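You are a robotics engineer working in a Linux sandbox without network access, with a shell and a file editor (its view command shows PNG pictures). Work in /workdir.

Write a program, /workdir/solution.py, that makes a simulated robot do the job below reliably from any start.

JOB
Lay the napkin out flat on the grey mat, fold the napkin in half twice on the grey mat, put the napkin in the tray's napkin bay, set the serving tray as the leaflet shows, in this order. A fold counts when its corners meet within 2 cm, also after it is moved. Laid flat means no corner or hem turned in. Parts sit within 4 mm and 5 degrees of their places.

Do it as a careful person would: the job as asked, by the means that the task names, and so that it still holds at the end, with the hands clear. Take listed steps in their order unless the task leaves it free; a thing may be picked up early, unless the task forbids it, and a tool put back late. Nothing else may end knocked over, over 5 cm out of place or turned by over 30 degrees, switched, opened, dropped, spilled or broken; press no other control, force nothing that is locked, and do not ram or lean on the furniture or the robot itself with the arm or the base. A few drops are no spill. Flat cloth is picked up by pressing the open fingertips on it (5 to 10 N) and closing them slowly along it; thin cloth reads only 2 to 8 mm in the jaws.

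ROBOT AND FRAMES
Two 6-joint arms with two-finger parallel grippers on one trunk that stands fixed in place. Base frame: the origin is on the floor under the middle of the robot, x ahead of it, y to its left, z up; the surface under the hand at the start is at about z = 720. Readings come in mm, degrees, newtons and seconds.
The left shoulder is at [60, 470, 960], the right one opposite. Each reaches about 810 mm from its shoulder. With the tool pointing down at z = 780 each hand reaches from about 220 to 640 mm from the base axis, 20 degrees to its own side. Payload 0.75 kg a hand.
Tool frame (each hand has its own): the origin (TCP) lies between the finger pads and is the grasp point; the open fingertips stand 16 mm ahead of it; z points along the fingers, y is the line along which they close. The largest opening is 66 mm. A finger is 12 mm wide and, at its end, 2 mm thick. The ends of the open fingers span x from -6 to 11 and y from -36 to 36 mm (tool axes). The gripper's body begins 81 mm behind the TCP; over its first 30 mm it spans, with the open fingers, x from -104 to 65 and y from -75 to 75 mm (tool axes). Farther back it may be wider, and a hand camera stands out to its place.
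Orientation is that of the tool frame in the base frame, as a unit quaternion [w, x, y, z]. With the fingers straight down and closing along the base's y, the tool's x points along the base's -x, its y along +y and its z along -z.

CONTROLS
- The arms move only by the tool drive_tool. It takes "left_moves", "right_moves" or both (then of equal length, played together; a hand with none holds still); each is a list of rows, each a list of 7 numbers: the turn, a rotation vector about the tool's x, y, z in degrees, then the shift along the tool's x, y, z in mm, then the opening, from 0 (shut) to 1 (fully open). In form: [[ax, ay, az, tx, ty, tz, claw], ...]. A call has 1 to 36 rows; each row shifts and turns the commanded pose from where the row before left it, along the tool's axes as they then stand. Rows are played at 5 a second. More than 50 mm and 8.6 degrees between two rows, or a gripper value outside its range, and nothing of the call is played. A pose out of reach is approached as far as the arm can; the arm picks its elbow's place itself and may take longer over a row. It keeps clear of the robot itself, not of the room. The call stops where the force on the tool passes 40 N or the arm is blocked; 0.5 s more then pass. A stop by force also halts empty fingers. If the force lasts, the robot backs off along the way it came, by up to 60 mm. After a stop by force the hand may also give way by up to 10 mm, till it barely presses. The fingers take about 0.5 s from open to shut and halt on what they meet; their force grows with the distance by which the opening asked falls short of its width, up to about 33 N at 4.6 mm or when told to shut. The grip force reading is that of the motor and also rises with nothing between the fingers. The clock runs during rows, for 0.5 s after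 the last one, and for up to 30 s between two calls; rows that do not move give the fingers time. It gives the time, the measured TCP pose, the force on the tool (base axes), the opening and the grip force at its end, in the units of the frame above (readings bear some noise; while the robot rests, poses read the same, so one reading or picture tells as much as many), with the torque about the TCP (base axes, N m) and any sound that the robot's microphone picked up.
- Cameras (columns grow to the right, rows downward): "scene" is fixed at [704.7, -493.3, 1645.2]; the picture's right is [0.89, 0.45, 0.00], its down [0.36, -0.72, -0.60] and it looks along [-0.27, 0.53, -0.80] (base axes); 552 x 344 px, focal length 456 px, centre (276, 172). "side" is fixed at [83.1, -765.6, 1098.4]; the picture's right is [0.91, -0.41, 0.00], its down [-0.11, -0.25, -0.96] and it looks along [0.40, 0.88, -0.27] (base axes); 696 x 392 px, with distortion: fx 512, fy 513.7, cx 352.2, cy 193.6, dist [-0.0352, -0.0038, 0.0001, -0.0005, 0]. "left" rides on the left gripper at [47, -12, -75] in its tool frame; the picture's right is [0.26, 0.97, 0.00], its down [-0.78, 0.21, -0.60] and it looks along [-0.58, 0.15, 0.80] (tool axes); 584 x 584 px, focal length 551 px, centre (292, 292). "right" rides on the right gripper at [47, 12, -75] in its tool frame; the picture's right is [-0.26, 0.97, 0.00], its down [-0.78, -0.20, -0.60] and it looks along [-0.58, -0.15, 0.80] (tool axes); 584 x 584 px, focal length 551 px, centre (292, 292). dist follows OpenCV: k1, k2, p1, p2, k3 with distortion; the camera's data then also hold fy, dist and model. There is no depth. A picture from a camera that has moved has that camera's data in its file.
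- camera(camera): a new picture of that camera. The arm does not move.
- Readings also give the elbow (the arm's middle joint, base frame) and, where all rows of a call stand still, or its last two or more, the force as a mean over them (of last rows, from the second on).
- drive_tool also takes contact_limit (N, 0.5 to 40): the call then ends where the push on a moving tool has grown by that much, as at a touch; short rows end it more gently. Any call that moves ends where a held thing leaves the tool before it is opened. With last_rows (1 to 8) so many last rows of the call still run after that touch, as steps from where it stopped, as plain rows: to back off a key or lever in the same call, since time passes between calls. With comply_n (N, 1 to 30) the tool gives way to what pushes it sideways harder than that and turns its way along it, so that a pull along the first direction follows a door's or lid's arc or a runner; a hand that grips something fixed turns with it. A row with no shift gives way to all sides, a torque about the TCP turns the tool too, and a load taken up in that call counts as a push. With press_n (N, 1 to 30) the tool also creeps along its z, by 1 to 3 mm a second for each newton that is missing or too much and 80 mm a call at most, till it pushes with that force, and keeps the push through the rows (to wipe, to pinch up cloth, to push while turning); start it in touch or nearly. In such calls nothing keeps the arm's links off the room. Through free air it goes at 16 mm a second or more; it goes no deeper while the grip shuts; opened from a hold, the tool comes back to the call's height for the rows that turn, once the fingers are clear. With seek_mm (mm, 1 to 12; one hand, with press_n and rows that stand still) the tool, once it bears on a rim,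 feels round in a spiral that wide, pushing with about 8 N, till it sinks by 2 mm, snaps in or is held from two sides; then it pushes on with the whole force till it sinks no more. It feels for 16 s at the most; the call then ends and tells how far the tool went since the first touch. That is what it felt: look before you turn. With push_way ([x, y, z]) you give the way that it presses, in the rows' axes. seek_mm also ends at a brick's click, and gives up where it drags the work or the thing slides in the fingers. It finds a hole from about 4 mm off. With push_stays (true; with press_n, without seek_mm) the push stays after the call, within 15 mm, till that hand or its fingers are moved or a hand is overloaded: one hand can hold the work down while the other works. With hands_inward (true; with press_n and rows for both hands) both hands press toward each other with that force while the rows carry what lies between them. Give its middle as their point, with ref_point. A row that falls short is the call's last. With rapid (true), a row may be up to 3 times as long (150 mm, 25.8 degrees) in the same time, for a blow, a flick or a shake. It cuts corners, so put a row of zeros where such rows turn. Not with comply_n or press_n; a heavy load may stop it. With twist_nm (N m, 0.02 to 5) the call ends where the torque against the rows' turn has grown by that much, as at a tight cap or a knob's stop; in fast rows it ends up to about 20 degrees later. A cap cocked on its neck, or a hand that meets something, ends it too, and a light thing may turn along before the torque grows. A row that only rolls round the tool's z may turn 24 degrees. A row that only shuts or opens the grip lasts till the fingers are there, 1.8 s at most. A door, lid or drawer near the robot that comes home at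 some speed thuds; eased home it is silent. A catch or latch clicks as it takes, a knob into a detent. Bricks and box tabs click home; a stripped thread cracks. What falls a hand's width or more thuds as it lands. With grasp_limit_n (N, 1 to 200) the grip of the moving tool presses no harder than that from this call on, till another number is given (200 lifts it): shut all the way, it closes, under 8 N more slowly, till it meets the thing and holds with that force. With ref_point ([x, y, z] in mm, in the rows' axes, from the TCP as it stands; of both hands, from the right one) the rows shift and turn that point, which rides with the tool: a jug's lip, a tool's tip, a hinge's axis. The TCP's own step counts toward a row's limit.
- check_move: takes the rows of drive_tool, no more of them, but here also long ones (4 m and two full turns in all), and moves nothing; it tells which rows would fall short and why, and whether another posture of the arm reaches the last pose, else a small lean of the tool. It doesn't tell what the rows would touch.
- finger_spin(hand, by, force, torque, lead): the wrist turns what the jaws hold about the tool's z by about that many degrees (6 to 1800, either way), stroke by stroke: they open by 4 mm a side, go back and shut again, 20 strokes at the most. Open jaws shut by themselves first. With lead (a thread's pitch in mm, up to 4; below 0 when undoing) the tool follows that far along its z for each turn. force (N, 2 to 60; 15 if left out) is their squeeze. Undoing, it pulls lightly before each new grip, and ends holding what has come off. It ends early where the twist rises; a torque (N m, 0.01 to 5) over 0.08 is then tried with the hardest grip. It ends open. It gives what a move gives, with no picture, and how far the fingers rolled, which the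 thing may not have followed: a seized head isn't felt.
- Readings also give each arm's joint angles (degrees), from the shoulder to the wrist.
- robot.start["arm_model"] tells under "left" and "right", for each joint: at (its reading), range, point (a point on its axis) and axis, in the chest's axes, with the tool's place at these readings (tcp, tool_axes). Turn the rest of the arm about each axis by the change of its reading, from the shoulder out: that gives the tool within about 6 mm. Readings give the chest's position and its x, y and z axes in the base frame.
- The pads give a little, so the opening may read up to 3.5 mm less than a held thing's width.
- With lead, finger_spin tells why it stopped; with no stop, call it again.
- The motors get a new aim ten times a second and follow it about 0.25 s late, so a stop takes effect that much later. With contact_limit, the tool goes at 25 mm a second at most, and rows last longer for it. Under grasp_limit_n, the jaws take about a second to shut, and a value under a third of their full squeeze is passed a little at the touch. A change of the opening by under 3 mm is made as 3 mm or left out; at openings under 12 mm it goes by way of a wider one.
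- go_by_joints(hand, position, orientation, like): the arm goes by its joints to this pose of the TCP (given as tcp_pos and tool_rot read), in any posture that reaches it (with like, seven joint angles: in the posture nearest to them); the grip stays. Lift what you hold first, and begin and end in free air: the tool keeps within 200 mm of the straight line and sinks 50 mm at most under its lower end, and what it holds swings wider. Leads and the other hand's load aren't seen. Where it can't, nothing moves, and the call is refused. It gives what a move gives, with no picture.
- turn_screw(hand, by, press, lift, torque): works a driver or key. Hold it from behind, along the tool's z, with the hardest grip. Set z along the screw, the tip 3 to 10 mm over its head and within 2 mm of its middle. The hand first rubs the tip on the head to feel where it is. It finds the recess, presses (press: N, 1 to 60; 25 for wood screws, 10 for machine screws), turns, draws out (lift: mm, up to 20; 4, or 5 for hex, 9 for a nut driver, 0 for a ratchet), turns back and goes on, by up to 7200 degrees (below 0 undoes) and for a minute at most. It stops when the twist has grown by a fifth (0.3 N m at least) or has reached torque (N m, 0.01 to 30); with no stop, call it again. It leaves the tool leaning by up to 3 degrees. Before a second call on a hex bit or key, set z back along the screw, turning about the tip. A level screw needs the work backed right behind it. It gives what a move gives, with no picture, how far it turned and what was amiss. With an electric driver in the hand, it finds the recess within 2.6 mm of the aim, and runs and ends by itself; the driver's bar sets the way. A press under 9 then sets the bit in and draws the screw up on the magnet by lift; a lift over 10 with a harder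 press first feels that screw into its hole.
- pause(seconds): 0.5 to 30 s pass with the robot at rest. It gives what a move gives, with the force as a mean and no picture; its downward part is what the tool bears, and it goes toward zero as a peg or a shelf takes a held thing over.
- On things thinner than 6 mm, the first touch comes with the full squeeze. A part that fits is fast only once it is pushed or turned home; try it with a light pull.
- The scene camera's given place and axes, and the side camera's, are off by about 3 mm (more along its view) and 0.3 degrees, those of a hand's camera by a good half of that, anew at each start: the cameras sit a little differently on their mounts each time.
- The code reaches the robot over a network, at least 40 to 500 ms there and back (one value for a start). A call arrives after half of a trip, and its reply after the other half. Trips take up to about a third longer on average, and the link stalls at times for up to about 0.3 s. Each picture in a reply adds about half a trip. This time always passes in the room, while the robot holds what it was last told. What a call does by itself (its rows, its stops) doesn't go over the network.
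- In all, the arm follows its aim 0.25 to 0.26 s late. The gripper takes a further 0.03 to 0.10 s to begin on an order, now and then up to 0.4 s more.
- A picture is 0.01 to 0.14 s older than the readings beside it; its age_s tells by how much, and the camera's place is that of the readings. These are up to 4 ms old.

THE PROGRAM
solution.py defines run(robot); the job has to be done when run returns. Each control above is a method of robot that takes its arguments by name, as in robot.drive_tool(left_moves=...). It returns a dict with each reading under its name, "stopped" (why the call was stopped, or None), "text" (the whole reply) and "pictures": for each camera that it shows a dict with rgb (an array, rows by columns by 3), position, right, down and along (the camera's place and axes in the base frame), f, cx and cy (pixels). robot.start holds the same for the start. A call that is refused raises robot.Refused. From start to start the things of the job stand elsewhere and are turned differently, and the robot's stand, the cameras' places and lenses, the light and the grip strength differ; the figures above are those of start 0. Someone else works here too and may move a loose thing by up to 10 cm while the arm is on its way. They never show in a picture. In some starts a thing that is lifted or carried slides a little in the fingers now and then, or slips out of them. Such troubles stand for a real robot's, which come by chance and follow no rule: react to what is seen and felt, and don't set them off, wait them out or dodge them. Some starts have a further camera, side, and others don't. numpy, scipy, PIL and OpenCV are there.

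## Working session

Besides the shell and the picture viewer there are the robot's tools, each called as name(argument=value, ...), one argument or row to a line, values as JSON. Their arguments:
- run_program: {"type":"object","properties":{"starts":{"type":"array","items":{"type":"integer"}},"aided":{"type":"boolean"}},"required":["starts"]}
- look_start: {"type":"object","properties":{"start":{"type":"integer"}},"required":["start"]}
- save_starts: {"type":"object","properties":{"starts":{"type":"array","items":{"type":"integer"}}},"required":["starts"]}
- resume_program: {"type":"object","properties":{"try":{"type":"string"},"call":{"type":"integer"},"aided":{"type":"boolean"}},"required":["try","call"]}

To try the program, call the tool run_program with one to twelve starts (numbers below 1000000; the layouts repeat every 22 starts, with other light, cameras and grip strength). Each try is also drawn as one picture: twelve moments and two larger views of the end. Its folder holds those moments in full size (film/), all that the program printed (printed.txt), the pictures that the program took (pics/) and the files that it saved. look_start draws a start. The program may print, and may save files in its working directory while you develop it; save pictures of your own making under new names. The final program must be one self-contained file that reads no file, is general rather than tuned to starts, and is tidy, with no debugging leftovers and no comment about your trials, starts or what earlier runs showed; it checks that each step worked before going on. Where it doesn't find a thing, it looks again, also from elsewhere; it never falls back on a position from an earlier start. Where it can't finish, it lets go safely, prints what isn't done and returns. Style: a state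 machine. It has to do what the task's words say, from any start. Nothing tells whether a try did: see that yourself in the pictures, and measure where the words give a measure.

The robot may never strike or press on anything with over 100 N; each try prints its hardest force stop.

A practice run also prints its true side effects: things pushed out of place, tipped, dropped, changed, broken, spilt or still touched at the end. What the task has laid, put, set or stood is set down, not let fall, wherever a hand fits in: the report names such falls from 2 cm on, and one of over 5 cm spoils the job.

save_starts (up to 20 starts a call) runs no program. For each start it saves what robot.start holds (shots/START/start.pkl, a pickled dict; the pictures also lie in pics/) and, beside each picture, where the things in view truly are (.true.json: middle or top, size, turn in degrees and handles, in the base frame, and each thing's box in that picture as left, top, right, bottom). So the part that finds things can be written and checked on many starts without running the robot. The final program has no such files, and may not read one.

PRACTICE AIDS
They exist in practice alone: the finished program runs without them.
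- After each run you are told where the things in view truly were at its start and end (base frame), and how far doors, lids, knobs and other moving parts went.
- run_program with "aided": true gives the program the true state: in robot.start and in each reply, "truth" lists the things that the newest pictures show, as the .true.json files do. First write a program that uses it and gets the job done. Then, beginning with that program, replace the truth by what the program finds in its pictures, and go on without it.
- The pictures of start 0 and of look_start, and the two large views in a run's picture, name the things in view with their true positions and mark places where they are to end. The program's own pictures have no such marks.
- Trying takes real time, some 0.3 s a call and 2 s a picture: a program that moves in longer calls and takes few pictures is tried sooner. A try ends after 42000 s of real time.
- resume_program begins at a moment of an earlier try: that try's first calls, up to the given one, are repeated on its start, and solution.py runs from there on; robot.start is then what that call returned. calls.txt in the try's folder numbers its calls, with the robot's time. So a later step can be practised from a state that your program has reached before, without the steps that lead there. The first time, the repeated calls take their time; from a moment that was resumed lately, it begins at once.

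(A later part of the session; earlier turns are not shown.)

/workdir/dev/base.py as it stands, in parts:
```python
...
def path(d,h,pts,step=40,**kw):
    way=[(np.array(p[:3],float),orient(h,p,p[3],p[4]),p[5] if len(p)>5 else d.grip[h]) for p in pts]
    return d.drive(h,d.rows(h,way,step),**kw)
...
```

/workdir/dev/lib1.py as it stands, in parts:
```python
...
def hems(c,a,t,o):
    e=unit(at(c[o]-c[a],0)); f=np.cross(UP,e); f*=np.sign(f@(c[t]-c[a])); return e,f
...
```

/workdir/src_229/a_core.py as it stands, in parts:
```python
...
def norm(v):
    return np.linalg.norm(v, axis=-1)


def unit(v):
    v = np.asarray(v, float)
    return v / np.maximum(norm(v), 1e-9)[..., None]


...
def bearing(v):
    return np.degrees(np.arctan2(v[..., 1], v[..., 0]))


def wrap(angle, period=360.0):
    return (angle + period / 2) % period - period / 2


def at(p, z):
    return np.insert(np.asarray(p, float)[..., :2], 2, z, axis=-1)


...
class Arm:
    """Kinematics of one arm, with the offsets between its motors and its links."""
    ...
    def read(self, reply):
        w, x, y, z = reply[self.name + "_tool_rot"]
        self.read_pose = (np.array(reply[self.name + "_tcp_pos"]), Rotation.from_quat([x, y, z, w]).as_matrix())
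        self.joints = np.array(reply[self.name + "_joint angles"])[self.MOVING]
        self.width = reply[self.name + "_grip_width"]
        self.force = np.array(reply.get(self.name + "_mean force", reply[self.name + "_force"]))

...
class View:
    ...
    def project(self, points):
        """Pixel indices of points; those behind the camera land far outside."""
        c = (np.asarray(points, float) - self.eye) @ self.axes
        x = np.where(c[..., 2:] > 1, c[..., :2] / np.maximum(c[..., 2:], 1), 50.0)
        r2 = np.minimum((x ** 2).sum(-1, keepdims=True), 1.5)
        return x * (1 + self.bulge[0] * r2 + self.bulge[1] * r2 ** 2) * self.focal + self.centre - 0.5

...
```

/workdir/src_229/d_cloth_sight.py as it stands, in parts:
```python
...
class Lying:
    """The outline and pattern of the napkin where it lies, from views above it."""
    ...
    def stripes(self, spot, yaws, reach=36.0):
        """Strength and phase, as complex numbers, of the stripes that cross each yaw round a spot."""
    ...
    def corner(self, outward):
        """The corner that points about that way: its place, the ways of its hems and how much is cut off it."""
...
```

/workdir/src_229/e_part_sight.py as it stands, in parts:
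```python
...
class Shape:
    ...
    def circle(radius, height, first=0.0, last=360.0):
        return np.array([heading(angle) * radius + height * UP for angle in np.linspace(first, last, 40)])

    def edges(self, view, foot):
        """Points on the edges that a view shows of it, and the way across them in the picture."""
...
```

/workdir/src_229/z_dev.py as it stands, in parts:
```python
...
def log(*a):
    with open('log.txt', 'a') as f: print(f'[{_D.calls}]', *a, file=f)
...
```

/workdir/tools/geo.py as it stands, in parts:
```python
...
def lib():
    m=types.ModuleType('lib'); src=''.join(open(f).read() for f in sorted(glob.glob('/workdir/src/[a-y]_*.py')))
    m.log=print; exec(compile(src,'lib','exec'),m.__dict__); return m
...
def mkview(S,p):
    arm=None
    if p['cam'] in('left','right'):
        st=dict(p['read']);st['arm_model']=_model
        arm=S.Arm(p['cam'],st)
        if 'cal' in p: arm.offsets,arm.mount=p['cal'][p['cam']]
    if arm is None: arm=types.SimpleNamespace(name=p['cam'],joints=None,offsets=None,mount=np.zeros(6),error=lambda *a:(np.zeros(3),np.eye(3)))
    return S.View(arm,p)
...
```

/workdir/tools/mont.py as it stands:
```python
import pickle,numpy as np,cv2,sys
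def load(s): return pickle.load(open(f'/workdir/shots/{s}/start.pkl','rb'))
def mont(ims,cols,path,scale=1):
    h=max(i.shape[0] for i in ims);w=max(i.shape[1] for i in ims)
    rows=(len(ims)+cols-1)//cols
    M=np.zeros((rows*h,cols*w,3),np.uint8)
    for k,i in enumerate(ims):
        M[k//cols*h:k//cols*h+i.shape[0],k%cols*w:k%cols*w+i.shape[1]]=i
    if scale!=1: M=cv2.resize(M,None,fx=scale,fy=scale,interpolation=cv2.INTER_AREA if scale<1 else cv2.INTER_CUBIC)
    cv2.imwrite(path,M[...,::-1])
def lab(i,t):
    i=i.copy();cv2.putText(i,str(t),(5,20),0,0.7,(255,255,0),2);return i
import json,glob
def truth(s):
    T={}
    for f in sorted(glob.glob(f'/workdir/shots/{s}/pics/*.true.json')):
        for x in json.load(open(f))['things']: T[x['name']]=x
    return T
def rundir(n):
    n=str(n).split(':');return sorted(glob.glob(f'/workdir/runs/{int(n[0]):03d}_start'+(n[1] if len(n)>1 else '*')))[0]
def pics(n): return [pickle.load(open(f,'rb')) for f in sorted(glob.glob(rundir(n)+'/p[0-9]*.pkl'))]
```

```bash
cd /workdir/tools; grep -n "def overlooking" -A16 ../src/a_core.py; cat > cs.py <<'E'
"""cs.py run:start ... : guess the states of a clean run from its cameras' poses"""
from mont import *
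import os,itertools
def seq(a):
    d=rundir(a); F=sorted(glob.glob(d+'/pics/*.png'),key=lambda f:int(os.path.basename(f).split('_')[0]))
    F=[f for f in F if not os.path.basename(f).startswith('000')]
    C=[l.split() for l in open(d+'/calls.txt') if l.strip().endswith('camera')]
    out=[]
    for c,f in zip(C,F):
        j=json.load(open(f[:-3]+'json')); z=j['position'][2]-720; az=j['along'][2]; cam=f.split('_')[-1][0]
        out.append((float(c[1]),cam,z,az,z/max(-az,1e-3),f,int(c[0])))
    return out
if __name__=='__main__':
  for a in sys.argv[1:]:
    print(a,[(round(t),cam,round(z),round(d)) for t,cam,z,az,d,f,c in seq(a) if 40<t<470 and az<-0.4])
E
python3 cs.py 229:1007
```

```text
316:    def overlooking(self, spot, height, rolls=(0,)):
317-        """A stop from which the camera looks down at a spot, as steeply as the arm allows with one of the rolls."""
318-        out = heading(self.azimuth(spot))
319-        ways = [(slant, share, roll) for slant in range(0, 66, 3) for share in (1.0, 0.88, 0.76) for roll in rolls]
320-        for slant, share, roll in sorted(ways, key=lambda way: way[0] - 200 * way[1] + abs(way[2]) / 30):
321-            stop = self.sighting(spot + height * share * (turn(np.cross(out, UP) * slant) @ UP), spot, bearing(out) + roll)
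322-            if stop:
323-                return stop
324-        raise Trouble(f"the {self.name} camera cannot look at {np.round(spot)}")
325-
326-    def sighting(self, eye, target, yaw=None):
327-        """A stop that puts the hand's camera at eye, looking at target; None if it is out of reach."""
328-        mirror = np.array([1, self.side, 1])
329-        way = unit(np.asarray(target, float) - eye)
330-        yaw = bearing(way) if yaw is None else yaw
331-        tilt = np.degrees(np.arctan2(way @ heading(yaw), -way[2]))
332-        R = facing(yaw, tilt - 36)
229:1007 [(54, 'l', 407, 421), (114, 'l', 395, 395), (157, 'l', 465, 497), (159, 'l', 464, 493), (172, 'l', 473, 496), (174, 'l', 471, 492), (188, 'l', 474, 495), (190, 'l', 472, 493), (192, 'l', 477, 491), (216, 'l', 468, 487), (218, 'l', 472, 492), (220, 'l', 478, 492), (244, 'l', 467, 486), (246, 'l', 472, 492), (248, 'l', 477, 490), (252, 'l', 139, 168), (285, 'l', 126, 206), (310, 'l', 470, 490), (314, 'l', 140, 171), (356, 'l', 456, 477), (358, 'l', 454, 475), (360, 'l', 470, 480), (376, 'l', 468, 477), (377, 'l', 466, 473), (380, 'l', 251, 251), (385, 'l', 243, 243), (390, 'l', 92, 166), (408, 'l', 142, 177), (432, 'l', 341, 347), (433, 'l', 345, 373), (435, 'l', 345, 355), (438, 'l', 438, 439), (462, 'l', 347, 354), (463, 'l', 345, 373), (465, 'l', 345, 355), (468, 'l', 439, 439)]
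```

```bash
cd /workdir/tools; cat > cs2.py <<'E'
from cs import *
def kinds(a):
    S=seq(a); K=[]
    for i,(t,cam,z,az,d,f,c) in enumerate(S):
        if t<45: continue
        if az>-0.4: k='h' if cam=='r' else 'H'
        elif cam=='r': k='R'
        elif 408<d<430: k='L'
        elif 385<d<=408: k='N'
        elif d>483: k='s'
        elif d>465: k='t'
        elif 235<d<260: k='c'
        elif d<215: k='p'
        else: k='q'
        K.append((k,t,f,c))
    return K
if __name__=='__main__':
  for a in sys.argv[1:]:
    o=[]
    for k,g in itertools.groupby(kinds(a),key=lambda x:x[0]):
        g=list(g); T=np.array([x[1] for x in g]); n=1+(np.diff(T)>7).sum()
        o.append((f"|{T[0]:.0f}" if k=='L' else '')+k+(str(n) if n>1 else '')+(f"({T[-1]-T[0]:.0f})" if k=='s' and n>3 else ''))
    print(a,re.sub(r'(R\d*[pqsct\d]*){4,}.*','TRAY',''.join(o)) if (re:=__import__('re')) else '')
E
python3 cs2.py 229:10{00..11}
```

```text
229:1000 |60Lh2HhNhNhNs3p2spt2cp2tcp2tcp2q2csRqcpqcpqc|954LRs|999Lh2HhNs5(85)|1291LhNhNhNHhNh2HhNs7(126)p2s2pstsqcp2sqcp2qNq2Nqc|2256Lh2Hh8Hh2Ns3|2764LhNs7(144)psps2p2s2pstcp2q2csRqNqcsRqcqcR2qc3R2cq2cq|3695LqTRAY
229:1001 |57Lh2HhNh4HhNhN2hNs2|600Lh2HhNs4(57)|866Lh2HhNs5(84)p2spt2cp|1283Lh2HhNh2HhNhN3h2HhNs3ts9(168)p2spt2c|2276Lh2HhNhNhNs3ts6(102)p2spt2cp2q2csRqcsR2pq2cR2cH2qsRqRh2TRAY
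229:1002 |58LhN2s9(195)p2spt2cp2q2csRqNqcsRh2R6qH2qRh2R6qH2qRN
229:1003 |65Lh2Hh2HhNs3ts2|455Lh2HhNhNHh2Hh2HhNs5(112)|1180Lh2HhNhNhNh2HhN2hN2s11(242)|2062Lh2HhNhN2Hh|2436L2h3HhNh2N2hNs3p2spst2cp|3085Lh2Hh2HhN3hN2h2HhNs4(72)ts2p2spt2cp2q2csRq|4131Lq|4165LcsRh2pH2cRh2R3h2pq3h2qH2qRh2R3h2qcNqRq
229:1004 |70LhNhNhNststs2p2tptstcp2stcp2qNq2csRpqc|886LNRs|945Lh3HhNh2HhNh3HhNh2HhN2|1684Lh2Hh3HhNHhN2h2HhNhNs7(148)|2528LN|2540Lh3Hh2N2s8(211)p2spst2cp2q2c|3342Lh2HhN3hNs6(135)p2sps|3993Lh3HhNhN2HhNsts3p2spt2cp2tcp2q2csRq3csR3pc2qRh2R4pq3R2cq2cRh2R5qc|5552LqRq
229:1005 |60LhNsts9(163)p2spt2cp2q2csRqcqcqc|735LhNh2HhNh2HhNh2HhN3h2H|1391LNh2HhN|1588LhNs17(360)|2072Lh2HhNh2HhNh2HhNst2stststststststst2s2t|2842LN|2854Lh2HhNh2Hh2HhNh5|3382Lh2HhNhNh2Hh2Hh2Hh|3925Lh2HhNhNHhNhNhN2hNs2ts2ts11(247)pqs2pst2cp
229:1006 |70LhNs4(73)p2spstsqp2qNq2NqsRqcsRh2RsR6pq3Rh2R7qHqRq
229:1007 |54LhNs5(92)p2spt2cp2q2csRqcsR5h2R2pq3R9q3Rq
229:1008 |61LhNs3p2spt2cp2q2csRqcsRpq2cqcqcqH2cTRAY
229:1009 |55LhNs5(105)p2spst2cp2q2csRpqc|568LhNs5(108)p2s2pt2cp|945LhHhNhN2hNs9(174)p2spt2ctcp2q2csRqcsR2pqc2pH2cq2ch2pq3TRAY
229:1010 |56LNh2Hh2N2s4(70)p2spt2cqp2q2sRqNqcsR7h2pq3R4sR5h2R
229:1011 |60LhNs7(146)p2spt2cqp2q2csTRAY
```

```bash
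cd /workdir/tools; cat > cn.py <<'E'
from cs2 import *
ims=[]
for a in sys.argv[2:]:
    a,t0,t1=a.split(',')
    for k,t,f,c in kinds(a):
        if k in sys.argv[1] and float(t0)<t<float(t1): ims.append(lab(cv2.resize(cv2.imread(f)[::-1,::-1,::-1].copy(),(225,225),interpolation=cv2.INTER_AREA),f"{a[-2:]} {t:.0f}"))
print(len(ims)); mont(ims,8,'/workdir/view/m.png')
E
python3 cn.py N 229:1004,0,4500 229:1005,700,3900
```

```text
45
```

View /workdir/view/m.png

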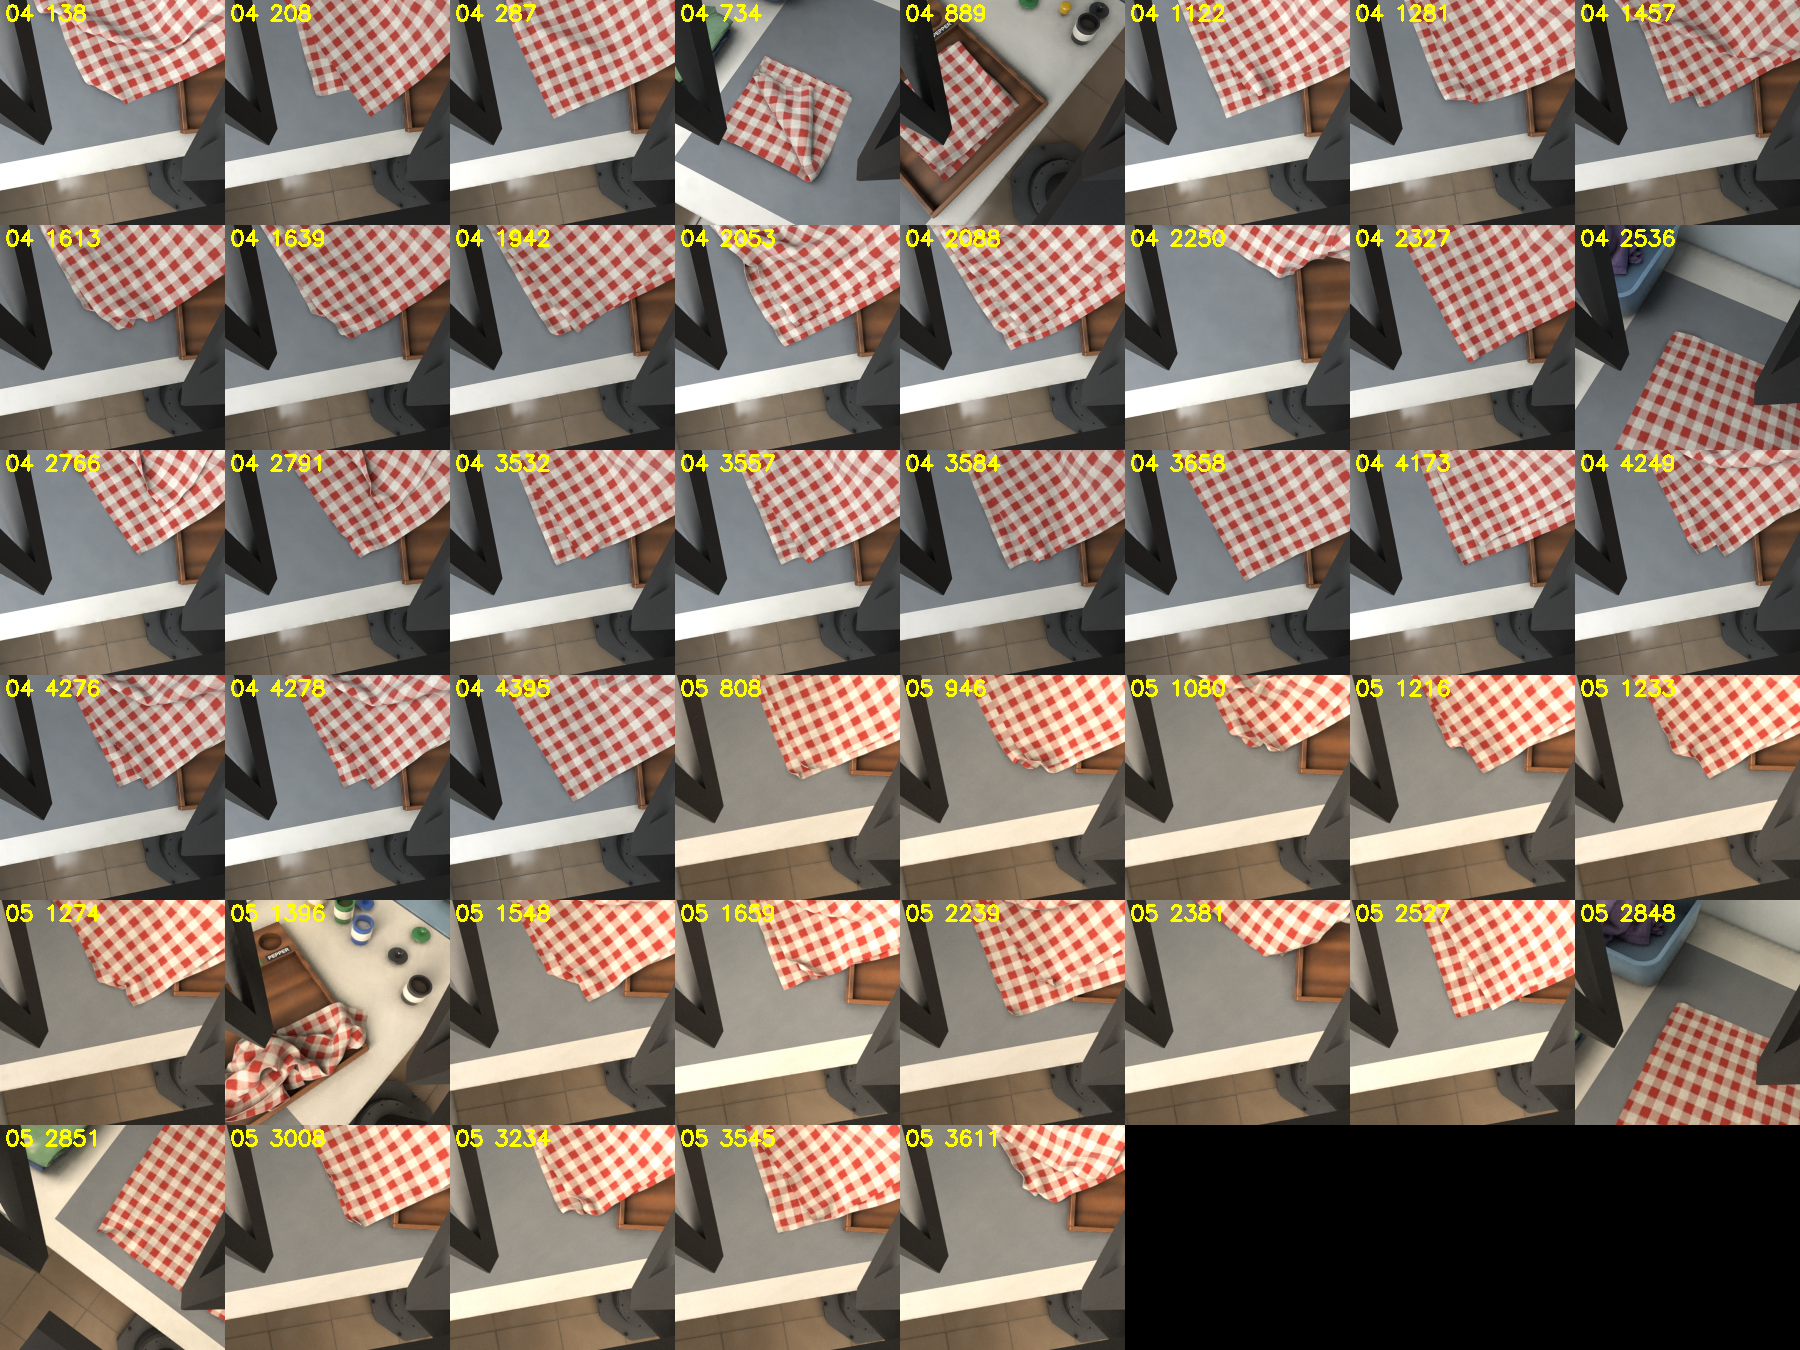

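```bash
cd /workdir/tools; grep -m1 -B12 -A14 "hung NAP" ../runs/228_start366/log.txt | cut -c1-170; cat > nb3.py <<'E'
import re,sys,glob,json
import numpy as np
from collections import Counter,defaultdict
R=[];LEN=defaultdict(list)
num=lambda s:np.array([float(x) for x in re.findall(r'-?\d+\.?\d*',s)])
for d in sorted(glob.glob('/workdir/runs/*_start*')):
    run=int(d.split('/')[-1].split('_')[0]); st=int(d.split('start')[-1])
    if run<int(sys.argv[1]): continue
    try: L=open(d+'/log.txt').read().split('\n')
    except: continue
    src=None;state='';length=0;first=False;folded=0
    for i,l in enumerate(L):
        m=re.search(r'== (\w+) t=',l)
        if m: state=m.group(1)
        if state=='fold_first': folded=1
        if state=='lift_napkin' and 'share' in l:
            sh=float(re.search(r'share (\S+)',l).group(1)); src='flat' if sh>0.6 else 'strip' if sh>0.4 else 'square' if folded else 'heap'; first=True
        if m and state=='pass_tip': src='tip'; first=True
        if m and state=='pass_hem': src='hem'; first=True
        if state=='take_neighbour' and ' pinch ' in l: src='swap'; first=True
        if state=='take_hem' and ' grip [' in l and 'tip' in l and 'section' not in l:
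            v=num(l.split('grip')[1]); length=v[2]-v[5]
            if first: LEN[src].append(int(length)); first=False
        if 'hung NAP' in l:
            H=np.array(json.loads(re.search(r'\[\[.*\]\]',l).group()),float); T=L[i+1:i+40]
            s=[x for x in T if 'seen NAP' in x]; c=[x for x in T[:8] if ' corner [' in x]
            if not s or not c: continue
            S=np.array(json.loads(re.search(r'\[\[.*\]\]',s[0]).group()),float); cut=int(re.search(r'cut (\d+)',c[0]).group(1))
            w=[float(re.search(r' w (\S+)',x).group(1)) for x in T[:9] if ' pinch ' in x][:1]
            lo=np.argsort(H[:,2])[:2]
            R.append((src,folded,int(length),int(np.linalg.norm(S[lo[0]]-S[lo[1]])),cut,w[0] if w else 0,run,st))
for k,v in LEN.items(): print(k,len(v),'short',np.mean(np.array(v)<435).round(2),np.percentile(v,[5,25,50,75,95]), sorted(v) if k=='flat' else '')
for k in sorted(set(r[:2] for r in R),key=str):
    A=np.array([r[2:6] for r in R if r[:2]==k]); print(k,len(A),'sep',np.percentile(A[:,1],[10,25,50,75]).round(),'cut>12',(A[:,2]>12).mean().round(2),'two',(A[:,3]>2.7).mean().round(2),'good',((A[:,2]<=12)&(A[:,3]<2.7)&(A[:,3]>0.3)).mean().round(2))
A=np.array([r[2:6] for r in R])
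for a,b in((0,30),(30,50),(50,80),(80,130),(130,600)):
    B=A[(A[:,1]>=a)&(A[:,1]<b)]; print('sep',a,b,len(B),'cut>12',(B[:,2]>12).mean().round(2),'two',(B[:,3]>2.7).mean().round(2))
for a,b in((400,445),(445,460),(460,480),(480,500),(500,600)):
    B=A[(A[:,0]>=a)&(A[:,0]<b)]; print('len',a,b,len(B),'cut>12',(B[:,2]>12).mean().round(2),'two',(B[:,3]>2.7).mean().round(2))
E
python3 nb3.py 205 2>&1 | grep -v Warn
```

```text
[29]    friction right [1.77, 0.78, 1.68, 0.02, 1.53, 1.81] [-0.04, -0.35, -0.13, -0.37, -0.23, 0.21]
[29] == lift_napkin t=58.6 real=82
[32]    seen NAP [[334, 179, 727], [352, 7, 727], [408, 63, 797], [513, 160, 727]] open 0.21 top 803.0 gaps [172, 105, 159, 180, 154, 222]
[32]    views 1 share 0.23 size [235.  216.4] yaw -8.6 at [425.2  60.8]
[38]    pinch [351.1 159.4 727.5] tips [-3.2 -1.1 -0.2] w 1.8 F [-3.9  2.5 13.7]
[39] == take_hem t=83.2 real=154
[46]    voxels [np.int64(141), np.int64(331), np.int64(28668)]
[46]    hang NAP [[341, 39, 1455], [304, 65, 1147], [389, -31, 1036], [316, 12, 1139]] open 0.09 top 1480.0 gaps [311, 169, 133, 318, 427, 54]
[46]    grip [ 339.2   40.6 1460.3] tip [ 349.2  -21.4 1017.3] True
[46]    section [ 361.     2.1 1065.3] [47.6 15.5  0. ] grip [ 334.5  -15.7 1043. ] yaw 28
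[52]    closed right [ 334.6  -14.5 1042.7] lean 99.0 side -58.7 yaw 28.6 w 1.8 F [-1.7 -4.9  2.7]
[52] == lay_double t=105.5 real=228
[55] hung NAP [[396, 580, 1028], [267, 343, 799], [255, 217, 1012], [355, 310, 780]] open 0.2 top 1048.0 gaps [353, 247, 269, 368, 389, 95]
[58] == take_neighbour t=126.1 real=309
[60]    seen NAP [[662, 424, 730], [352, 296, 721], [427, 148, 878], [439, 230, 721]] open 0.29 top 913.0 gaps [335, 228, 177, 295, 391, 109]
[60]    views 1 share 0.25 size [200.2 266. ] yaw -11.6 at [444.9 242.1]
[60]    corner [349.8 293.9 721. ] cut 5 apart 264
[66]    pinch [385.1 287.7 721.9] tips [ 0.8 -0.7 -0.1] w 3.0 F [-1.7  0.3 11.1]
[68] == take_side t=149.3 real=416
[70]    seen NAP [[659, 418, 732], [351, 297, 721], [427, 148, 875], [441, 230, 721]] open 0.29 top 910.0 gaps [331, 227, 175, 288, 383, 112]
[70]    views 1 share 0.25 size [198.5 272.2] yaw -11.8 at [443.3 241.2]
[70]    corner [349.2 299.3 721. ] cut 7 apart 266
[76]    pinch [382.5 295.  722. ] tips [-0.5  1.1  0. ] w 2.3 F [-1.4  0.7 10.9]
[77] == swap_diagonal t=170.7 real=508
[79] == take_hem t=176.1 real=528
[86]    voxels [np.int64(631), np.int64(34073)]
[86]    hang NAP [[311, 71, 1151], [354, 18, 1453], [300, 30, 1141], [362, -51, 1003]] open 0.15 top 1475.0 gaps [309, 316, 171, 198, 43, 455]
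heap 108 short 0.23 [383.   438.75 454.5  463.   475.  ] 
strip 25 short 0.56 [375.8 387.  407.  455.  483. ] 
tip 162 short 0.1 [395. 459. 470. 475. 487.] 
swap 8 short 0.38 [364.8  419.   456.5  463.75 469.25] 
flat 24 short 0.46 [403.   410.   437.   467.25 481.8 ] [399, 403, 403, 407, 407, 407, 411, 415, 415, 419, 423, 435, 439, 447, 455, 459, 459, 466, 471, 475, 475, 475, 483, 483]
square 28 short 0.5 [375.   387.   439.   483.75 513.6 ] 
('flat', 0) 12 sep [28. 37. 55. 74.] cut>12 0.33 two 0.08 good 0.58
('heap', 0) 84 sep [ 36.  88. 124. 142.] cut>12 0.26 two 0.08 good 0.68
('square', 1) 14 sep [25. 40. 46. 57.] cut>12 0.43 two 0.14 good 0.57
('strip', 0) 7 sep [30. 38. 48. 57.] cut>12 0.43 two 0.0 good 0.43
('strip', 1) 4 sep [ 36.  44.  90. 150.] cut>12 0.25 two 0.0 good 0.75
('swap', 0) 3 sep [25. 30. 40. 52.] cut>12 1.0 two 0.33 good 0.0
('swap', 1) 1 sep [297. 297. 297. 297.] cut>12 0.0 two 0.0 good 1.0
('tip', 0) 98 sep [16. 27. 42. 54.] cut>12 0.59 two 0.1 good 0.36
('tip', 1) 40 sep [26. 50. 62. 84.] cut>12 0.48 two 0.12 good 0.4
sep 0 30 51 cut>12 0.69 two 0.18
sep 30 50 58 cut>12 0.64 two 0.09
sep 50 80 64 cut>12 0.44 two 0.09
sep 80 130 44 cut>12 0.25 two 0.11
sep 130 600 46 cut>12 0.11 two 0.02
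len 400 445 21 cut>12 0.29 two 0.14
len 445 460 72 cut>12 0.39 two 0.11
len 460 480 138 cut>12 0.51 two 0.1
len 480 500 25 cut>12 0.36 two 0.04
len 500 600 7 cut>12 0.43 two 0.0
```

```bash
cd /workdir/tools; grep -n "def stripes" -B1 -A12 ../src/d_cloth_sight.py; grep -n "^class Hanging" -A62 ../src/d_cloth_sight.py | grep -v '#D$' | cut -d- -f2- | tail -42; grep -n "^CHECK" ../src/*.py; cat > nb4.py <<'E'
import re,sys,glob,json
import numpy as np
num=lambda s:np.array([float(x) for x in re.findall(r'-?\d+\.?\d*',s)])
O={}
for d in sorted(glob.glob('/workdir/runs/*_start*')):
    run=int(d.split('/')[-1].split('_')[0]); st=int(d.split('start')[-1])
    if run<205: continue
    try: L=open(d+'/log.txt').read().split('\n')
    except: continue
    src=None;state='';folded=0
    for i,l in enumerate(L):
        m=re.search(r'== (\w+) t=',l)
        if m: state=m.group(1)
        if state=='fold_first': folded=1
        if state=='lift_napkin' and 'share' in l:
            sh=float(re.search(r'share (\S+)',l).group(1)); src='flat' if sh>0.6 else 'strip' if sh>0.4 else 'square' if folded else 'heap'; w=None
        if state=='lift_napkin' and ' pinch ' in l: w=float(re.search(r' w (\S+)',l).group(1))
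        if state=='take_hem' and src and 'hang NAP' in l:
            H=np.array(json.loads(re.search(r'\[\[.*\]\]',l).group()),float); v=num(L[i+1].split('grip')[1])
            if src!='heap' and (folded or src=='flat'): O.setdefault(src,[]).append(f"{run}:w{w}/L{v[2]-v[5]:.0f}/{v[2]-H[:,2].min():.0f}/c{H[:,2].argmin()}")
            src=None
for k,v in O.items(): print(k,*v)
E
python3 nb4.py
```

```text
166-
167:    def stripes(self, spot, yaws, reach=36.0):
168-        """Strength and phase, as complex numbers, of the stripes that cross each yaw round a spot."""
169-        offsets, red = self.points - at(spot, self.level), np.nan_to_num(np.clip(self.red[self.mask], 0, 0.25))
170-        near = norm(offsets) < reach
171-        if not near.any():
172-            raise Trouble("the napkin lies out of shape")
173-        weights = np.cos(norm(offsets[near]) / reach * np.pi / 2)
174-        red = (red[near] - np.average(red[near], weights=weights)) * weights / weights.sum()
175-        return np.exp(-2j * np.pi / CHECK * np.array([heading(yaw) for yaw in yaws]) @ offsets[near].T) @ red
176-
177-    def threads(self, spot, yaws, reach=36.0):
178-        """That one of the yaws along which the threads run round a spot."""
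179-        return yaws[np.argmax(np.abs(self.stripes(spot, yaws, reach)) + np.abs(self.stripes(spot, yaws + 90, reach)))]
    def lowest(points):
        points = points[points[:, 2] < points[:, 2].min() + 3]
        return points[np.argmin(norm(points - np.median(points, 0)))] + UP

    def section(self, height):
        """The middle of the napkin that far above its tip, and the way from there to one of its hems."""
        middle = self.tip
        for level in np.linspace(0, height, int(height / 6) + 1)[1:]:
            middle = at(middle, self.tip[2] + level)
            acrosses, middles, halves = [], [], []
            steps = np.arange(-level * 1.5 - 15, level * 1.5 + 15)
            for view, mask in zip(self.views, self.masks):
                across = unit(np.cross(UP, middle - view.eye))
                runs, count = ndimage.label(sample(mask, view.project(middle + steps[:, None] * across), -1) > 0)
                if count:
                    run = steps[runs == runs[runs > 0][np.argmin(np.abs(steps[runs > 0]))]]
                    acrosses.append(across[:2])
                    middles.append(run.mean())
                    halves.append(max(np.ptp(run) / 2 - 3, 0))
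            if len(acrosses) < 2:
                raise Trouble("the napkin's tip is not seen clearly")
            middle = middle + at(np.linalg.lstsq(acrosses, middles, rcond=None)[0], 0)
        ways = np.array([heading(a) for a in range(0, 180, 3)])
        shares = np.abs(ways[:, :2] @ np.transpose(acrosses))
        lengths = np.minimum(shares @ halves / (shares ** 2).sum(1), 1.1 * height)
        best = np.argmin(norm(shares * lengths[:, None] - halves))
        return middle, ways[best] * lengths[best]


class Lying:
    """The outline and pattern of the napkin where it lies, from views above it."""

    def __init__(self, views, level=TABLE + 1):
        self.level, points = level, plan(level)
        images = [balanced(view) for view in views]
        self.red = mosaic(views, map(redness, images), points)
        pink, strong = (cv2.morphologyEx((self.red > least).astype(np.uint8), cv2.MORPH_OPEN, disc(3))
                        for least in (0.026, 0.085))
        pink &= cv2.dilate(strong, disc(44 / CELL))
        labels, _ = ndimage.label(cv2.morphologyEx(pink, cv2.MORPH_CLOSE, disc(34 / CELL)))
        sizes = np.bincount(labels.ravel(), minlength=2)[1:] * CELL ** 2
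        if sizes.max() < 0.04 * NAPKIN ** 2:
../src/d_cloth_sight.py:6:CHECK = NAPKIN / 12.5   # period of its pattern
strip 214:w3.4/L387/354/c0 214:w5.0/L407/368/c2 214:w2.7/L387/344/c2 214:w3.1/L387/356/c1 216:w2.9/L471/480/c0 218:w2.8/L463/468/c1 218:w3.1/L387/329/c3 218:w2.2/L491/492/c2 218:w2.9/L379/326/c1 218:w5.1/L387/332/c3 219:w3.3/L387/331/c1 220:w7.8/L483/492/c0 225:w2.4/L375/350/c2 225:w2.6/L403/396/c3 227:w4.6/L383/361/c2 227:w5.0/L375/323/c1 228:w2.5/L479/476/c2
flat 214:w2.1/L467/463/c2 216:w2.4/L459/462/c1 216:w2.0/L483/491/c0 218:w2.0/L483/482/c2 218:w2.5/L475/477/c2 218:w2.0/L475/473/c1 218:w2.9/L471/476/c0 218:w1.9/L435/429/c3 218:w1.9/L411/415/c0 219:w6.6/L455/456/c3 219:w3.3/L447/451/c2 219:w3.7/L439/440/c3 219:w2.4/L475/478/c2 219:w2.0/L467/472/c0 219:w2.3/L459/458/c3 220:w2.1/L415/417/c0 220:w2.2/L407/412/c0 221:w4.3/L419/429/c0 221:w6.5/L407/406/c2 221:w1.8/L423/424/c0 225:w2.2/L407/410/c2 225:w2.7/L415/417/c0 225:w4.0/L403/398/c2 225:w5.1/L479/481/c0 227:w2.2/L403/403/c2 228:w1.8/L399/400/c0
square 216:w2.2/L367/326/c0 218:w3.2/L523/526/c1 218:w2.6/L387/369/c0 218:w2.9/L507/513/c1 219:w8.9/L479/479/c1 219:w3.7/L479/480/c1 220:w2.1/L467/477/c0 220:w3.5/L379/368/c2 220:w1.6/L387/373/c1 220:w3.6/L375/362/c0 220:w2.2/L383/376/c0 220:w4.4/L387/375/c0 220:w1.8/L467/477/c0 220:w1.8/L395/396/c1 220:w2.0/L411/415/c0 220:w2.1/L459/466/c0 221:w3.1/L475/476/c1 221:w2.0/L459/471/c0 221:w9.0/L375/372/c2 221:w1.9/L403/398/c2 221:w2.1/L507/510/c0 221:w3.9/L471/479/c1 221:w9.2/L403/401/c2 221:w4.1/L431/433/c0 225:w1.4/L459/469/c0 225:w2.1/L503/512/c0 225:w2.1/L467/471/c3 225:w3.0/L331/306/c1 225:w2.1/L511/517/c0 225:w2.2/L403/355/c1 225:w1.8/L515/515/c2 227:w3.5/L467/473/c1 227:w2.0/L483/488/c0 227:w2.0/L487/485/c2 227:w3.2/L475/476/c1 227:w2.6/L515/518/c0 227:w2.0/L403/338/c3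 228:w1.9/L447/452/c0 228:w2.1/L479/487/c0
```

```bash
cd /workdir/tools; cat > nb5.py <<'E'
from geo import *
from multiprocessing import Pool
S=lib(); S.log=lambda *a:None; cv2.setNumThreads(1)
def index(d): return {int(c):i for i,c in enumerate(re.findall(r'^--- (\d+) camera',open(d+'/text.txt').read(),re.M))}
def one(d):
    out=[]
    try: L=open(d+'/log.txt').read().split('\n'); I=index(d)
    except: return out
    for i,l in enumerate(L):
        if 'hung NAP' in l:
            H=np.array(json.loads(re.search(r'\[\[.*\]\]',l).group()),float); T=L[i+1:i+9]
            s=[x for x in T if 'seen NAP' in x]
            if not s: continue
            c=int(s[0][1:].split(']')[0]); C=np.array(json.loads(re.search(r'\[\[.*\]\]',s[0]).group()),float)
            try:
                f=d+f'/p{I[c]:03d}.pkl'; p=pickle.load(open(f,'rb')); nap=S.Lying([mkview(S,p)],S.CLOTH); corner,hems,cut=nap.corner(175)
            except Exception as e: continue
            st=dict(p['read']); st['arm_model']=load(0)['arm_model']; r=S.Arm('right',st); r.offsets,r.mount=p['cal']['right']
            hi=np.argsort(-H[:,2])
            out.append(dict(f=f,nap=nap,corner=corner,hems=hems,cut=cut,tips=r.tips,hi=sorted(hi[:2]),lo=C[hi[2:]]))
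    return out
D=[d for d in sorted(glob.glob('/workdir/runs/*_start*')) if 205<=int(d.split('/')[-1][:3])<229]
with Pool(2) as P: R=sum(P.map(one,D),[])
for r in R: r['nap']={k:v for k,v in r['nap'].__dict__.items() if k in('level','red','mask','points','outline')}
pickle.dump(R,open('/tmp/nb5.pkl','wb')); print(len(R))
E
time python3 nb5.py 2>&1 | tail -2; cat > nb6.py <<'E'
from geo import *
S=lib(); R=pickle.load(open('/tmp/nb5.pkl','rb')); from collections import Counter
C=Counter(); A=[]
for r in R:
    nap=S.Lying.__new__(S.Lying); nap.__dict__.update(r['nap']); corner,hems,cut=r['corner'],r['hems'],r['cut']
    kind={(0,2):'good',(1,3):'bad'}.get(tuple(r['hi']),'odd')
    try: z=nap.stripes(corner+hems.sum(0)*46,S.bearing(-hems),44)
    except: continue
    like=abs(np.angle(z[0]/z[1])); ph=np.angle(z*np.exp(2j*np.pi/S.CHECK*46))/2/np.pi*S.CHECK
    A.append((kind,cut,like,*S.wrap(ph,S.CHECK/2),*abs(z),S.norm(r['lo'][0]-r['lo'][1])))
    C[(kind,'cut<12' if cut<12.5 else 'cut<26' if cut<26.5 else 'more','like' if like<1.1 else 'mid' if like<2.2 else 'unlike')]+=1
for k in sorted(C): print(k,C[k])
for k in('good','bad'):
    B=np.array([a[1:] for a in A if a[0]==k]); print(k,'sep',np.percentile(B[:,-1],[10,25,50,75,90]),'ph',np.percentile(B[B[:,0]<12][:,2:4],[10,50,90]),'amp',np.percentile(B[:,4:6].min(1),[10,50,90])*100)
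E
python3 nb6.py
```

```text
       [ 0.95,  0.32,  0.  ]]), 'cut': np.float64(25.32025332375013), 'tips': array([419.36,  87.29, 904.21]), 'hi': [np.int64(1), np.int64(3)], 'lo': array([[325., 270., 722.],
       [333., 327., 724.]])}]]'. Reason: 'PicklingError("Can't pickle <class 'lib.Lying'>: import of module 'lib' failed")'
real	1m12.079s
user	2m13.968s
sys	0m1.768s
Traceback (most recent call last):
  File "/workdir/tools/nb6.py", line 2, in <module>
    S=lib(); R=pickle.load(open('/tmp/nb5.pkl','rb')); from collections import Counter
                           ~~~~^^^^^^^^^^^^^^^^^^^^^
FileNotFoundError: [Errno 2] No such file or directory: '/tmp/nb5.pkl'
```

```bash
cd /workdir/tools; sed -i "s/nap=nap,corner/nap={k:v for k,v in nap.__dict__.items() if k in('level','red','mask','points','outline')},corner/; /^for r in R: r\['nap'\]/d" nb5.py; python3 nb5.py 2>&1 | tail -1 | cut -c1-200; python3 nb6.py
```

```text
263
('bad', 'cut<12', 'like') 18
('bad', 'cut<12', 'mid') 3
('bad', 'cut<26', 'like') 1
('bad', 'cut<26', 'mid') 5
('bad', 'cut<26', 'unlike') 3
('bad', 'more', 'like') 4
('bad', 'more', 'mid') 2
('bad', 'more', 'unlike') 1
('good', 'cut<12', 'like') 3
('good', 'cut<12', 'mid') 5
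('good', 'cut<12', 'unlike') 116
('good', 'cut<26', 'like') 15
('good', 'cut<26', 'mid') 8
('good', 'cut<26', 'unlike') 27
('good', 'more', 'like') 17
('good', 'more', 'mid') 14
('good', 'more', 'unlike') 20
('odd', 'cut<12', 'mid') 1
good sep [ 20.31  33.3   54.45 118.83 145.38] ph [1.28 2.91 4.31] amp [2.48 3.71 3.9 ]
bad sep [42.57 52.09 57.59 73.31 84.37] ph [0.36 3.1  4.91] amp [1.91 3.22 3.86]
```

```bash
cd /workdir/tools; cat > nb7.py <<'E'
import re,sys,glob,json,pickle
import numpy as np
np.set_printoptions(suppress=True,linewidth=200)
R=[]
num=lambda s:np.array([float(x) for x in re.findall(r'-?\d+\.?\d*',s)])
J=lambda l:np.array(json.loads(re.search(r'\[\[.*\]\]',l).group()),float)
for d in sorted(glob.glob('/workdir/runs/*_start*')):
    run=int(d.split('/')[-1].split('_')[0]); st=int(d.split('start')[-1])
    if run<int(sys.argv[1]): continue
    try: L=open(d+'/log.txt').read().split('\n')
    except: continue
    src=None;state='';folded=0;k=0
    for i,l in enumerate(L):
        m=re.search(r'== (\w+) t=',l)
        if m: state=m.group(1)
        if state=='fold_first': folded=1
        if state=='lift_napkin' and 'share' in l:
            sh=float(re.search(r'share (\S+)',l).group(1)); src='flat' if sh>0.6 else 'fold' if folded else 'heap'
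        if m and state=='pass_tip': src='tip'
        if state=='take_neighbour' and ' pinch ' in l: src='swap'
        if state=='take_hem' and 'hang NAP' in l: G=J(l); v=num(L[i+1].split('grip')[1])
        if state=='take_hem' and 'section' in l: sec=num(l.split('section')[1])
        if 'hung NAP' in l:
            H=J(l); T=L[i+1:i+9]; s=[x for x in T if 'seen NAP' in x]; c=[x for x in T if ' corner [' in x]
            if not s or not c: continue
            S=J(s[0]); cut=int(re.search(r'cut (\d+)',c[0]).group(1))
            hi=np.argsort(-H[:,2])[:2]; a,cc=(hi if H[hi[0],1]>H[hi[1],1] else hi[::-1]); lo=[j for j in range(4) if j not in hi]
            al=np.array([np.cos(1.2566),np.sin(1.2566),0]); fw=np.array([al[1],-al[0],0]); lo.sort(key=lambda j:H[j]@fw)
            o=np.array([60,-470,720]); 
            R.append(dict(src=src,run=run,st=st,k=k,folded=folded,a=a,tr=lo[0],cut=cut,L=v[2]-v[5],fw=(H[lo]-o)@fw,al=(H[lo]-H[cc])@al,z=H[lo,2]-720,gsep=np.linalg.norm(G[lo[0]]-G[lo[1]]),sep=np.linalg.norm(S[lo[0]]-S[lo[1]]),yaw=sec[-1])); k+=1
pickle.dump(R,open('/tmp/nb7.pkl','wb'))
if len(sys.argv)>2:
    for r in R: print(r['st'],r['k'],r['src'],f"A{r['a']}T{r['tr']}",*np.round([r['L'],r['gsep'],*r['fw'],*r['al'],*r['z']]).astype(int),'sep',int(r['sep']),'cut',r['cut'])
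else:
  for key in sorted(set((str(r['src']),int(r['a']),r['tr']) for r in R)):
    B=[r for r in R if (str(r['src']),r['a'],r['tr'])==key]
    if len(B)>3: print(key,len(B),'bad',np.mean([r['cut']>12 for r in B]).round(2),*[f"{n} {np.median([r[n] for r in B],0).round()}" for n in('L','gsep','fw','al','z','sep','yaw')])
  for name,f,edges in(('dfw',lambda r:r['fw'][1]-r['fw'][0],(0,10,20,35,60,100,300)),('fw0',lambda r:r['fw'][0],(-200,-50,-25,-10,10,25,100)),('dal',lambda r:r['al'][0]-r['al'][1],(-200,-50,-25,0,25,50,200)),('dz',lambda r:r['z'][0]-r['z'][1],(-200,-25,-10,0,10,25,200)),('zmin',lambda r:r['z'].min(),(-5,20,35,50,65,200))):
    print(name,*[f"[{a},{b}) {sum(r['cut']>12 for r in R if a<=f(r)<b)}/{sum(1 for r in R if a<=f(r)<b)}" for a,b in zip(edges,edges[1:])])
E
python3 nb7.py 205
```

```text
('fold', 2, 1) 4 bad 0.0 L 495.0 gsep 44.0 fw [-10.   8.] al [220. 216.] z [46. 72.] sep 65.0 yaw 14.0
('fold', 2, 3) 9 bad 0.44 L 471.0 gsep 33.0 fw [-9.  2.] al [255. 232.] z [65. 68.] sep 42.0 yaw 18.0
('heap', 0, 1) 70 bad 0.2 L 459.0 gsep 59.0 fw [-15.  46.] al [214. 193.] z [31. 54.] sep 126.0 yaw 32.0
('heap', 0, 3) 16 bad 0.62 L 463.0 gsep 28.0 fw [-7.  8.] al [183. 203.] z [136. 144.] sep 103.0 yaw 24.0
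('tip', 0, 1) 52 bad 0.56 L 471.0 gsep 66.0 fw [-19.  -0.] al [211. 213.] z [61. 60.] sep 49.0 yaw 69.0
('tip', 0, 3) 28 bad 0.75 L 467.0 gsep 32.0 fw [ 5. 19.] al [225. 219.] z [69. 69.] sep 27.0 yaw 8.0
('tip', 1, 2) 6 bad 0.5 L 475.0 gsep 76.0 fw [-42. -29.] al [199. 220.] z [66. 40.] sep 55.0 yaw 62.0
('tip', 2, 1) 13 bad 0.46 L 475.0 gsep 49.0 fw [-11.  -2.] al [202. 198.] z [64. 66.] sep 35.0 yaw 27.0
('tip', 2, 3) 19 bad 0.47 L 467.0 gsep 53.0 fw [-18.  -5.] al [215. 191.] z [72. 63.] sep 34.0 yaw 11.0
('tip', 3, 0) 11 bad 0.64 L 471.0 gsep 71.0 fw [-28.  -7.] al [193. 239.] z [66. 45.] sep 68.0 yaw 57.0
('tip', 3, 2) 7 bad 0.29 L 475.0 gsep 93.0 fw [-37.  -3.] al [231. 178.] z [46. 68.] sep 56.0 yaw 33.0
dfw [0,10) 50/82 [10,20) 31/59 [20,35) 24/50 [35,60) 10/38 [60,100) 1/30 [100,300) 0/4
fw0 [-200,-50) 2/12 [-50,-25) 28/71 [-25,-10) 21/60 [-10,10) 38/86 [10,25) 16/21 [25,100) 11/13
dal [-200,-50) 14/22 [-50,-25) 25/28 [-25,0) 26/52 [0,25) 26/75 [25,50) 12/53 [50,200) 13/32
dz [-200,-25) 12/75 [-25,-10) 17/52 [-10,0) 14/23 [0,10) 20/30 [10,25) 23/34 [25,200) 30/44
zmin [-5,20) 0/6 [20,35) 8/72 [35,50) 39/73 [50,65) 30/50 [65,200) 36/59
```

```bash
cd /workdir/tools; python3 - <<'E'
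s=open('nb7.py').read()
s=s.replace("yaw=sec[-1]))","yaw=sec[-1],G=G[lo],sec=sec,v=v,Hc=H[cc],Ha=H[a],after=[x for x in L[i+1:i+260] if '==' in x or '!!' in x or ' pinch ' in x][:14]))")
open('nb7.py','w').write(s)
E
python3 nb7.py 205 >/dev/null; cat > nb8.py <<'E'
import pickle,re,numpy as np
from collections import Counter,defaultdict
R=pickle.load(open('/tmp/nb7.pkl','rb')); D=defaultdict(list)
for r in R:
    mid,half,grip=r['sec'][:9].reshape(3,3); h=half/np.linalg.norm(half); h*=np.sign((grip-(mid+r['v'][3:6])/2)@h); n=np.cross([0,0,1],h)
    s=(r['G'][0]-r['G'][1])@h; conc=(r['G'].mean(0)-r['v'][:3])@n; tipn=(r['v'][3:6]-r['v'][:3])@n
    D[('heap' if r['src']=='heap' else 'else','trail gripped' if s>12 else 'lead gripped' if s<-12 else '?','+' if tipn>0 else '-')].append((r['z'][0]-r['z'][1],r['cut']>12,r['cut']>26.5,r['fw'][1]-r['fw'][0],conc,r['fw'].mean()))
for k in sorted(D): A=np.array(D[k],float); print(k,len(A),'dz',np.percentile(A[:,0],[20,50,80]).round(),'bad',A[:,1:3].mean(0).round(2),'dfw',np.median(A[:,3]).round(),'conc',np.median(A[:,4]).round(),'fw',np.median(A[:,5]).round())
D=defaultdict(list)
for r in R:
    a=r['after']; st=[re.search(r'== (\w+) t=(\S+)',x) for x in a]; names=[(m.group(1),float(m.group(2))) for m in st if m]
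    N=[n for n,_ in names]
    if N[:3]==['take_neighbour','lay_flat','spread'] and len(N)>3 and N[3]!='end':
        D[(r['src']=='heap',int(np.digitize(r['cut'],[8,12.5,20])))].append((N[3]=='mark_hem',names[3][1]-names[2][1]))
for k in sorted(D): print(k,len(D[k]),np.mean(D[k],0).round(2))
E
python3 nb8.py
```

```text
('else', '?', '+') 15 dz [-34. -15.  21.] bad [0.6  0.33] dfw 15.0 conc 2.0 fw -15.0
('else', '?', '-') 16 dz [-21.  -5.  11.] bad [0.69 0.25] dfw 16.0 conc -1.0 fw 2.0
('else', 'lead gripped', '+') 49 dz [-31.  16.  31.] bad [0.49 0.27] dfw 14.0 conc 5.0 fw -9.0
('else', 'lead gripped', '-') 9 dz [-10.   7.  19.] bad [0.78 0.11] dfw 4.0 conc -8.0 fw 7.0
('else', 'trail gripped', '+') 43 dz [-33.  -5.  25.] bad [0.6  0.35] dfw 17.0 conc -6.0 fw -9.0
('else', 'trail gripped', '-') 40 dz [-27. -12.  12.] bad [0.35 0.15] dfw 18.0 conc -5.0 fw -2.0
('heap', '?', '+') 13 dz [-30. -20.  17.] bad [0.31 0.15] dfw 37.0 conc 11.0 fw 16.0
('heap', '?', '-') 8 dz [-26. -18.  11.] bad [0.25 0.12] dfw 34.0 conc -5.0 fw 15.0
('heap', 'lead gripped', '+') 38 dz [-34. -24.   2.] bad [0.21 0.11] dfw 54.0 conc 13.0 fw 13.0
('heap', 'lead gripped', '-') 9 dz [-49. -40. -17.] bad [0.22 0.11] dfw 64.0 conc 7.0 fw 13.0
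('heap', 'trail gripped', '+') 16 dz [-36.   4.  86.] bad [0.44 0.25] dfw 32.0 conc 18.0 fw 3.0
('heap', 'trail gripped', '-') 7 dz [-41. -18.   0.] bad [0.29 0.  ] dfw 5.0 conc -5.0 fw 2.0
(False, 0) 48 [  0.54 111.9 ]
(False, 1) 9 [ 0.44 77.8 ]
(False, 2) 13 [ 0.31 87.08]
(False, 3) 8 [  0.5  113.25]
(True, 0) 57 [  0.58 106.25]
(True, 1) 3 [ 0.33 51.13]
(True, 2) 2 [  0.  144.2]
(True, 3) 2 [  0.  222.6]
```

```bash
cd /workdir/tools; cat > nb9.py <<'E'
from geo import *
S=lib(); R=pickle.load(open('/tmp/nb5.pkl','rb')); ims=[]
R=[r for r in R if r['cut']>=12.5]; n=0
for r in R[::-1]:
    corner,hems,cut,tips=r['corner'],r['hems'],r['cut'],r['tips']; held,free=hems[np.argsort(hems@(corner-tips))]
    ok=0.55<S.norm(tips-corner)/372<1.1 and held@S.unit(S.at(tips-corner,0))>0.9; n+=ok
    if not ok or len(ims)>=60: continue
    v=mkview(S,pickle.load(open(r['f'],'rb'))); g=np.arange(-15,105,0.75)
    X=corner+g[None,:,None]*held+g[::-1,None,None]*free; im=cv2.remap(v.rgb,v.project(X).astype(np.float32),None,cv2.INTER_CUBIC)
    for c in r['lo']:
        u=(int(((c-corner)@held+15)/0.75),int(160-((c-corner)@free+15)/0.75)); cv2.circle(im,u,3,(0,0,255),-1); cv2.putText(im,str(int(c[2]-720)),(u[0]+4,u[1]),0,0.45,(0,0,200),2)
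    cv2.putText(im,str(int(cut)),(0,157),0,0.45,(255,255,0),1); ims.append(np.pad(im,((0,3),(0,3),(0,0))))
print(n,len(R)); mont(ims,10,'/workdir/view/m.png')
E
python3 nb9.py; sed -n '/def slide/,/def let_go/p' ../src/a_core.py | grep -v '#D$'
```

```text
111 117
    def slide(self, arm, spot, goal, turned=0.0):
        """Press the open fingertips on cloth and take it along to the goal, turning with it."""
        goal = goal + unit(at(goal - spot, 0)) * 8      # the soft joints stop short by so much
        yaw = arm.azimuth((spot + goal) / 2)
        first, last = arm.standing(spot, yaw - turned / 2), arm.standing(goal, yaw + turned / 2)
        way, spot = at(goal - spot, 0), self.touch(arm, spot, first, 40, within=6)
        self.bear(arm, [(spot + way * t, turn(turn_vector(last @ first.T) * t) @ first, 40)
                        for t in ease(np.linspace(0, 1, 4 + int(norm(way) / 18)))], 6)
        self.go(arm, (arm.place + 60 * UP, None, None))

    def smooth_out(self, arm, way):
        """Set pinched cloth down that way on, and stroke it flat with the opening fingers."""
        tips, R = arm.tips, arm.pose[1]
        spot, arm.lag = at(tips + way, TABLE), np.zeros(6)
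        self.go(arm, (spot - way * 0.4 + 12 * UP - R[:, 2] * TIP, R, None), speed=80)
        self.bear(arm, [(spot, R, 0)], 1)
        self.bear(arm, [(spot, R, opening) for opening in (0, 14, 28, 42)], 3)
        self.go(arm, (arm.place + 90 * UP, None, None))

    def let_go(self, arm, back=(0, 0, 0)):
```

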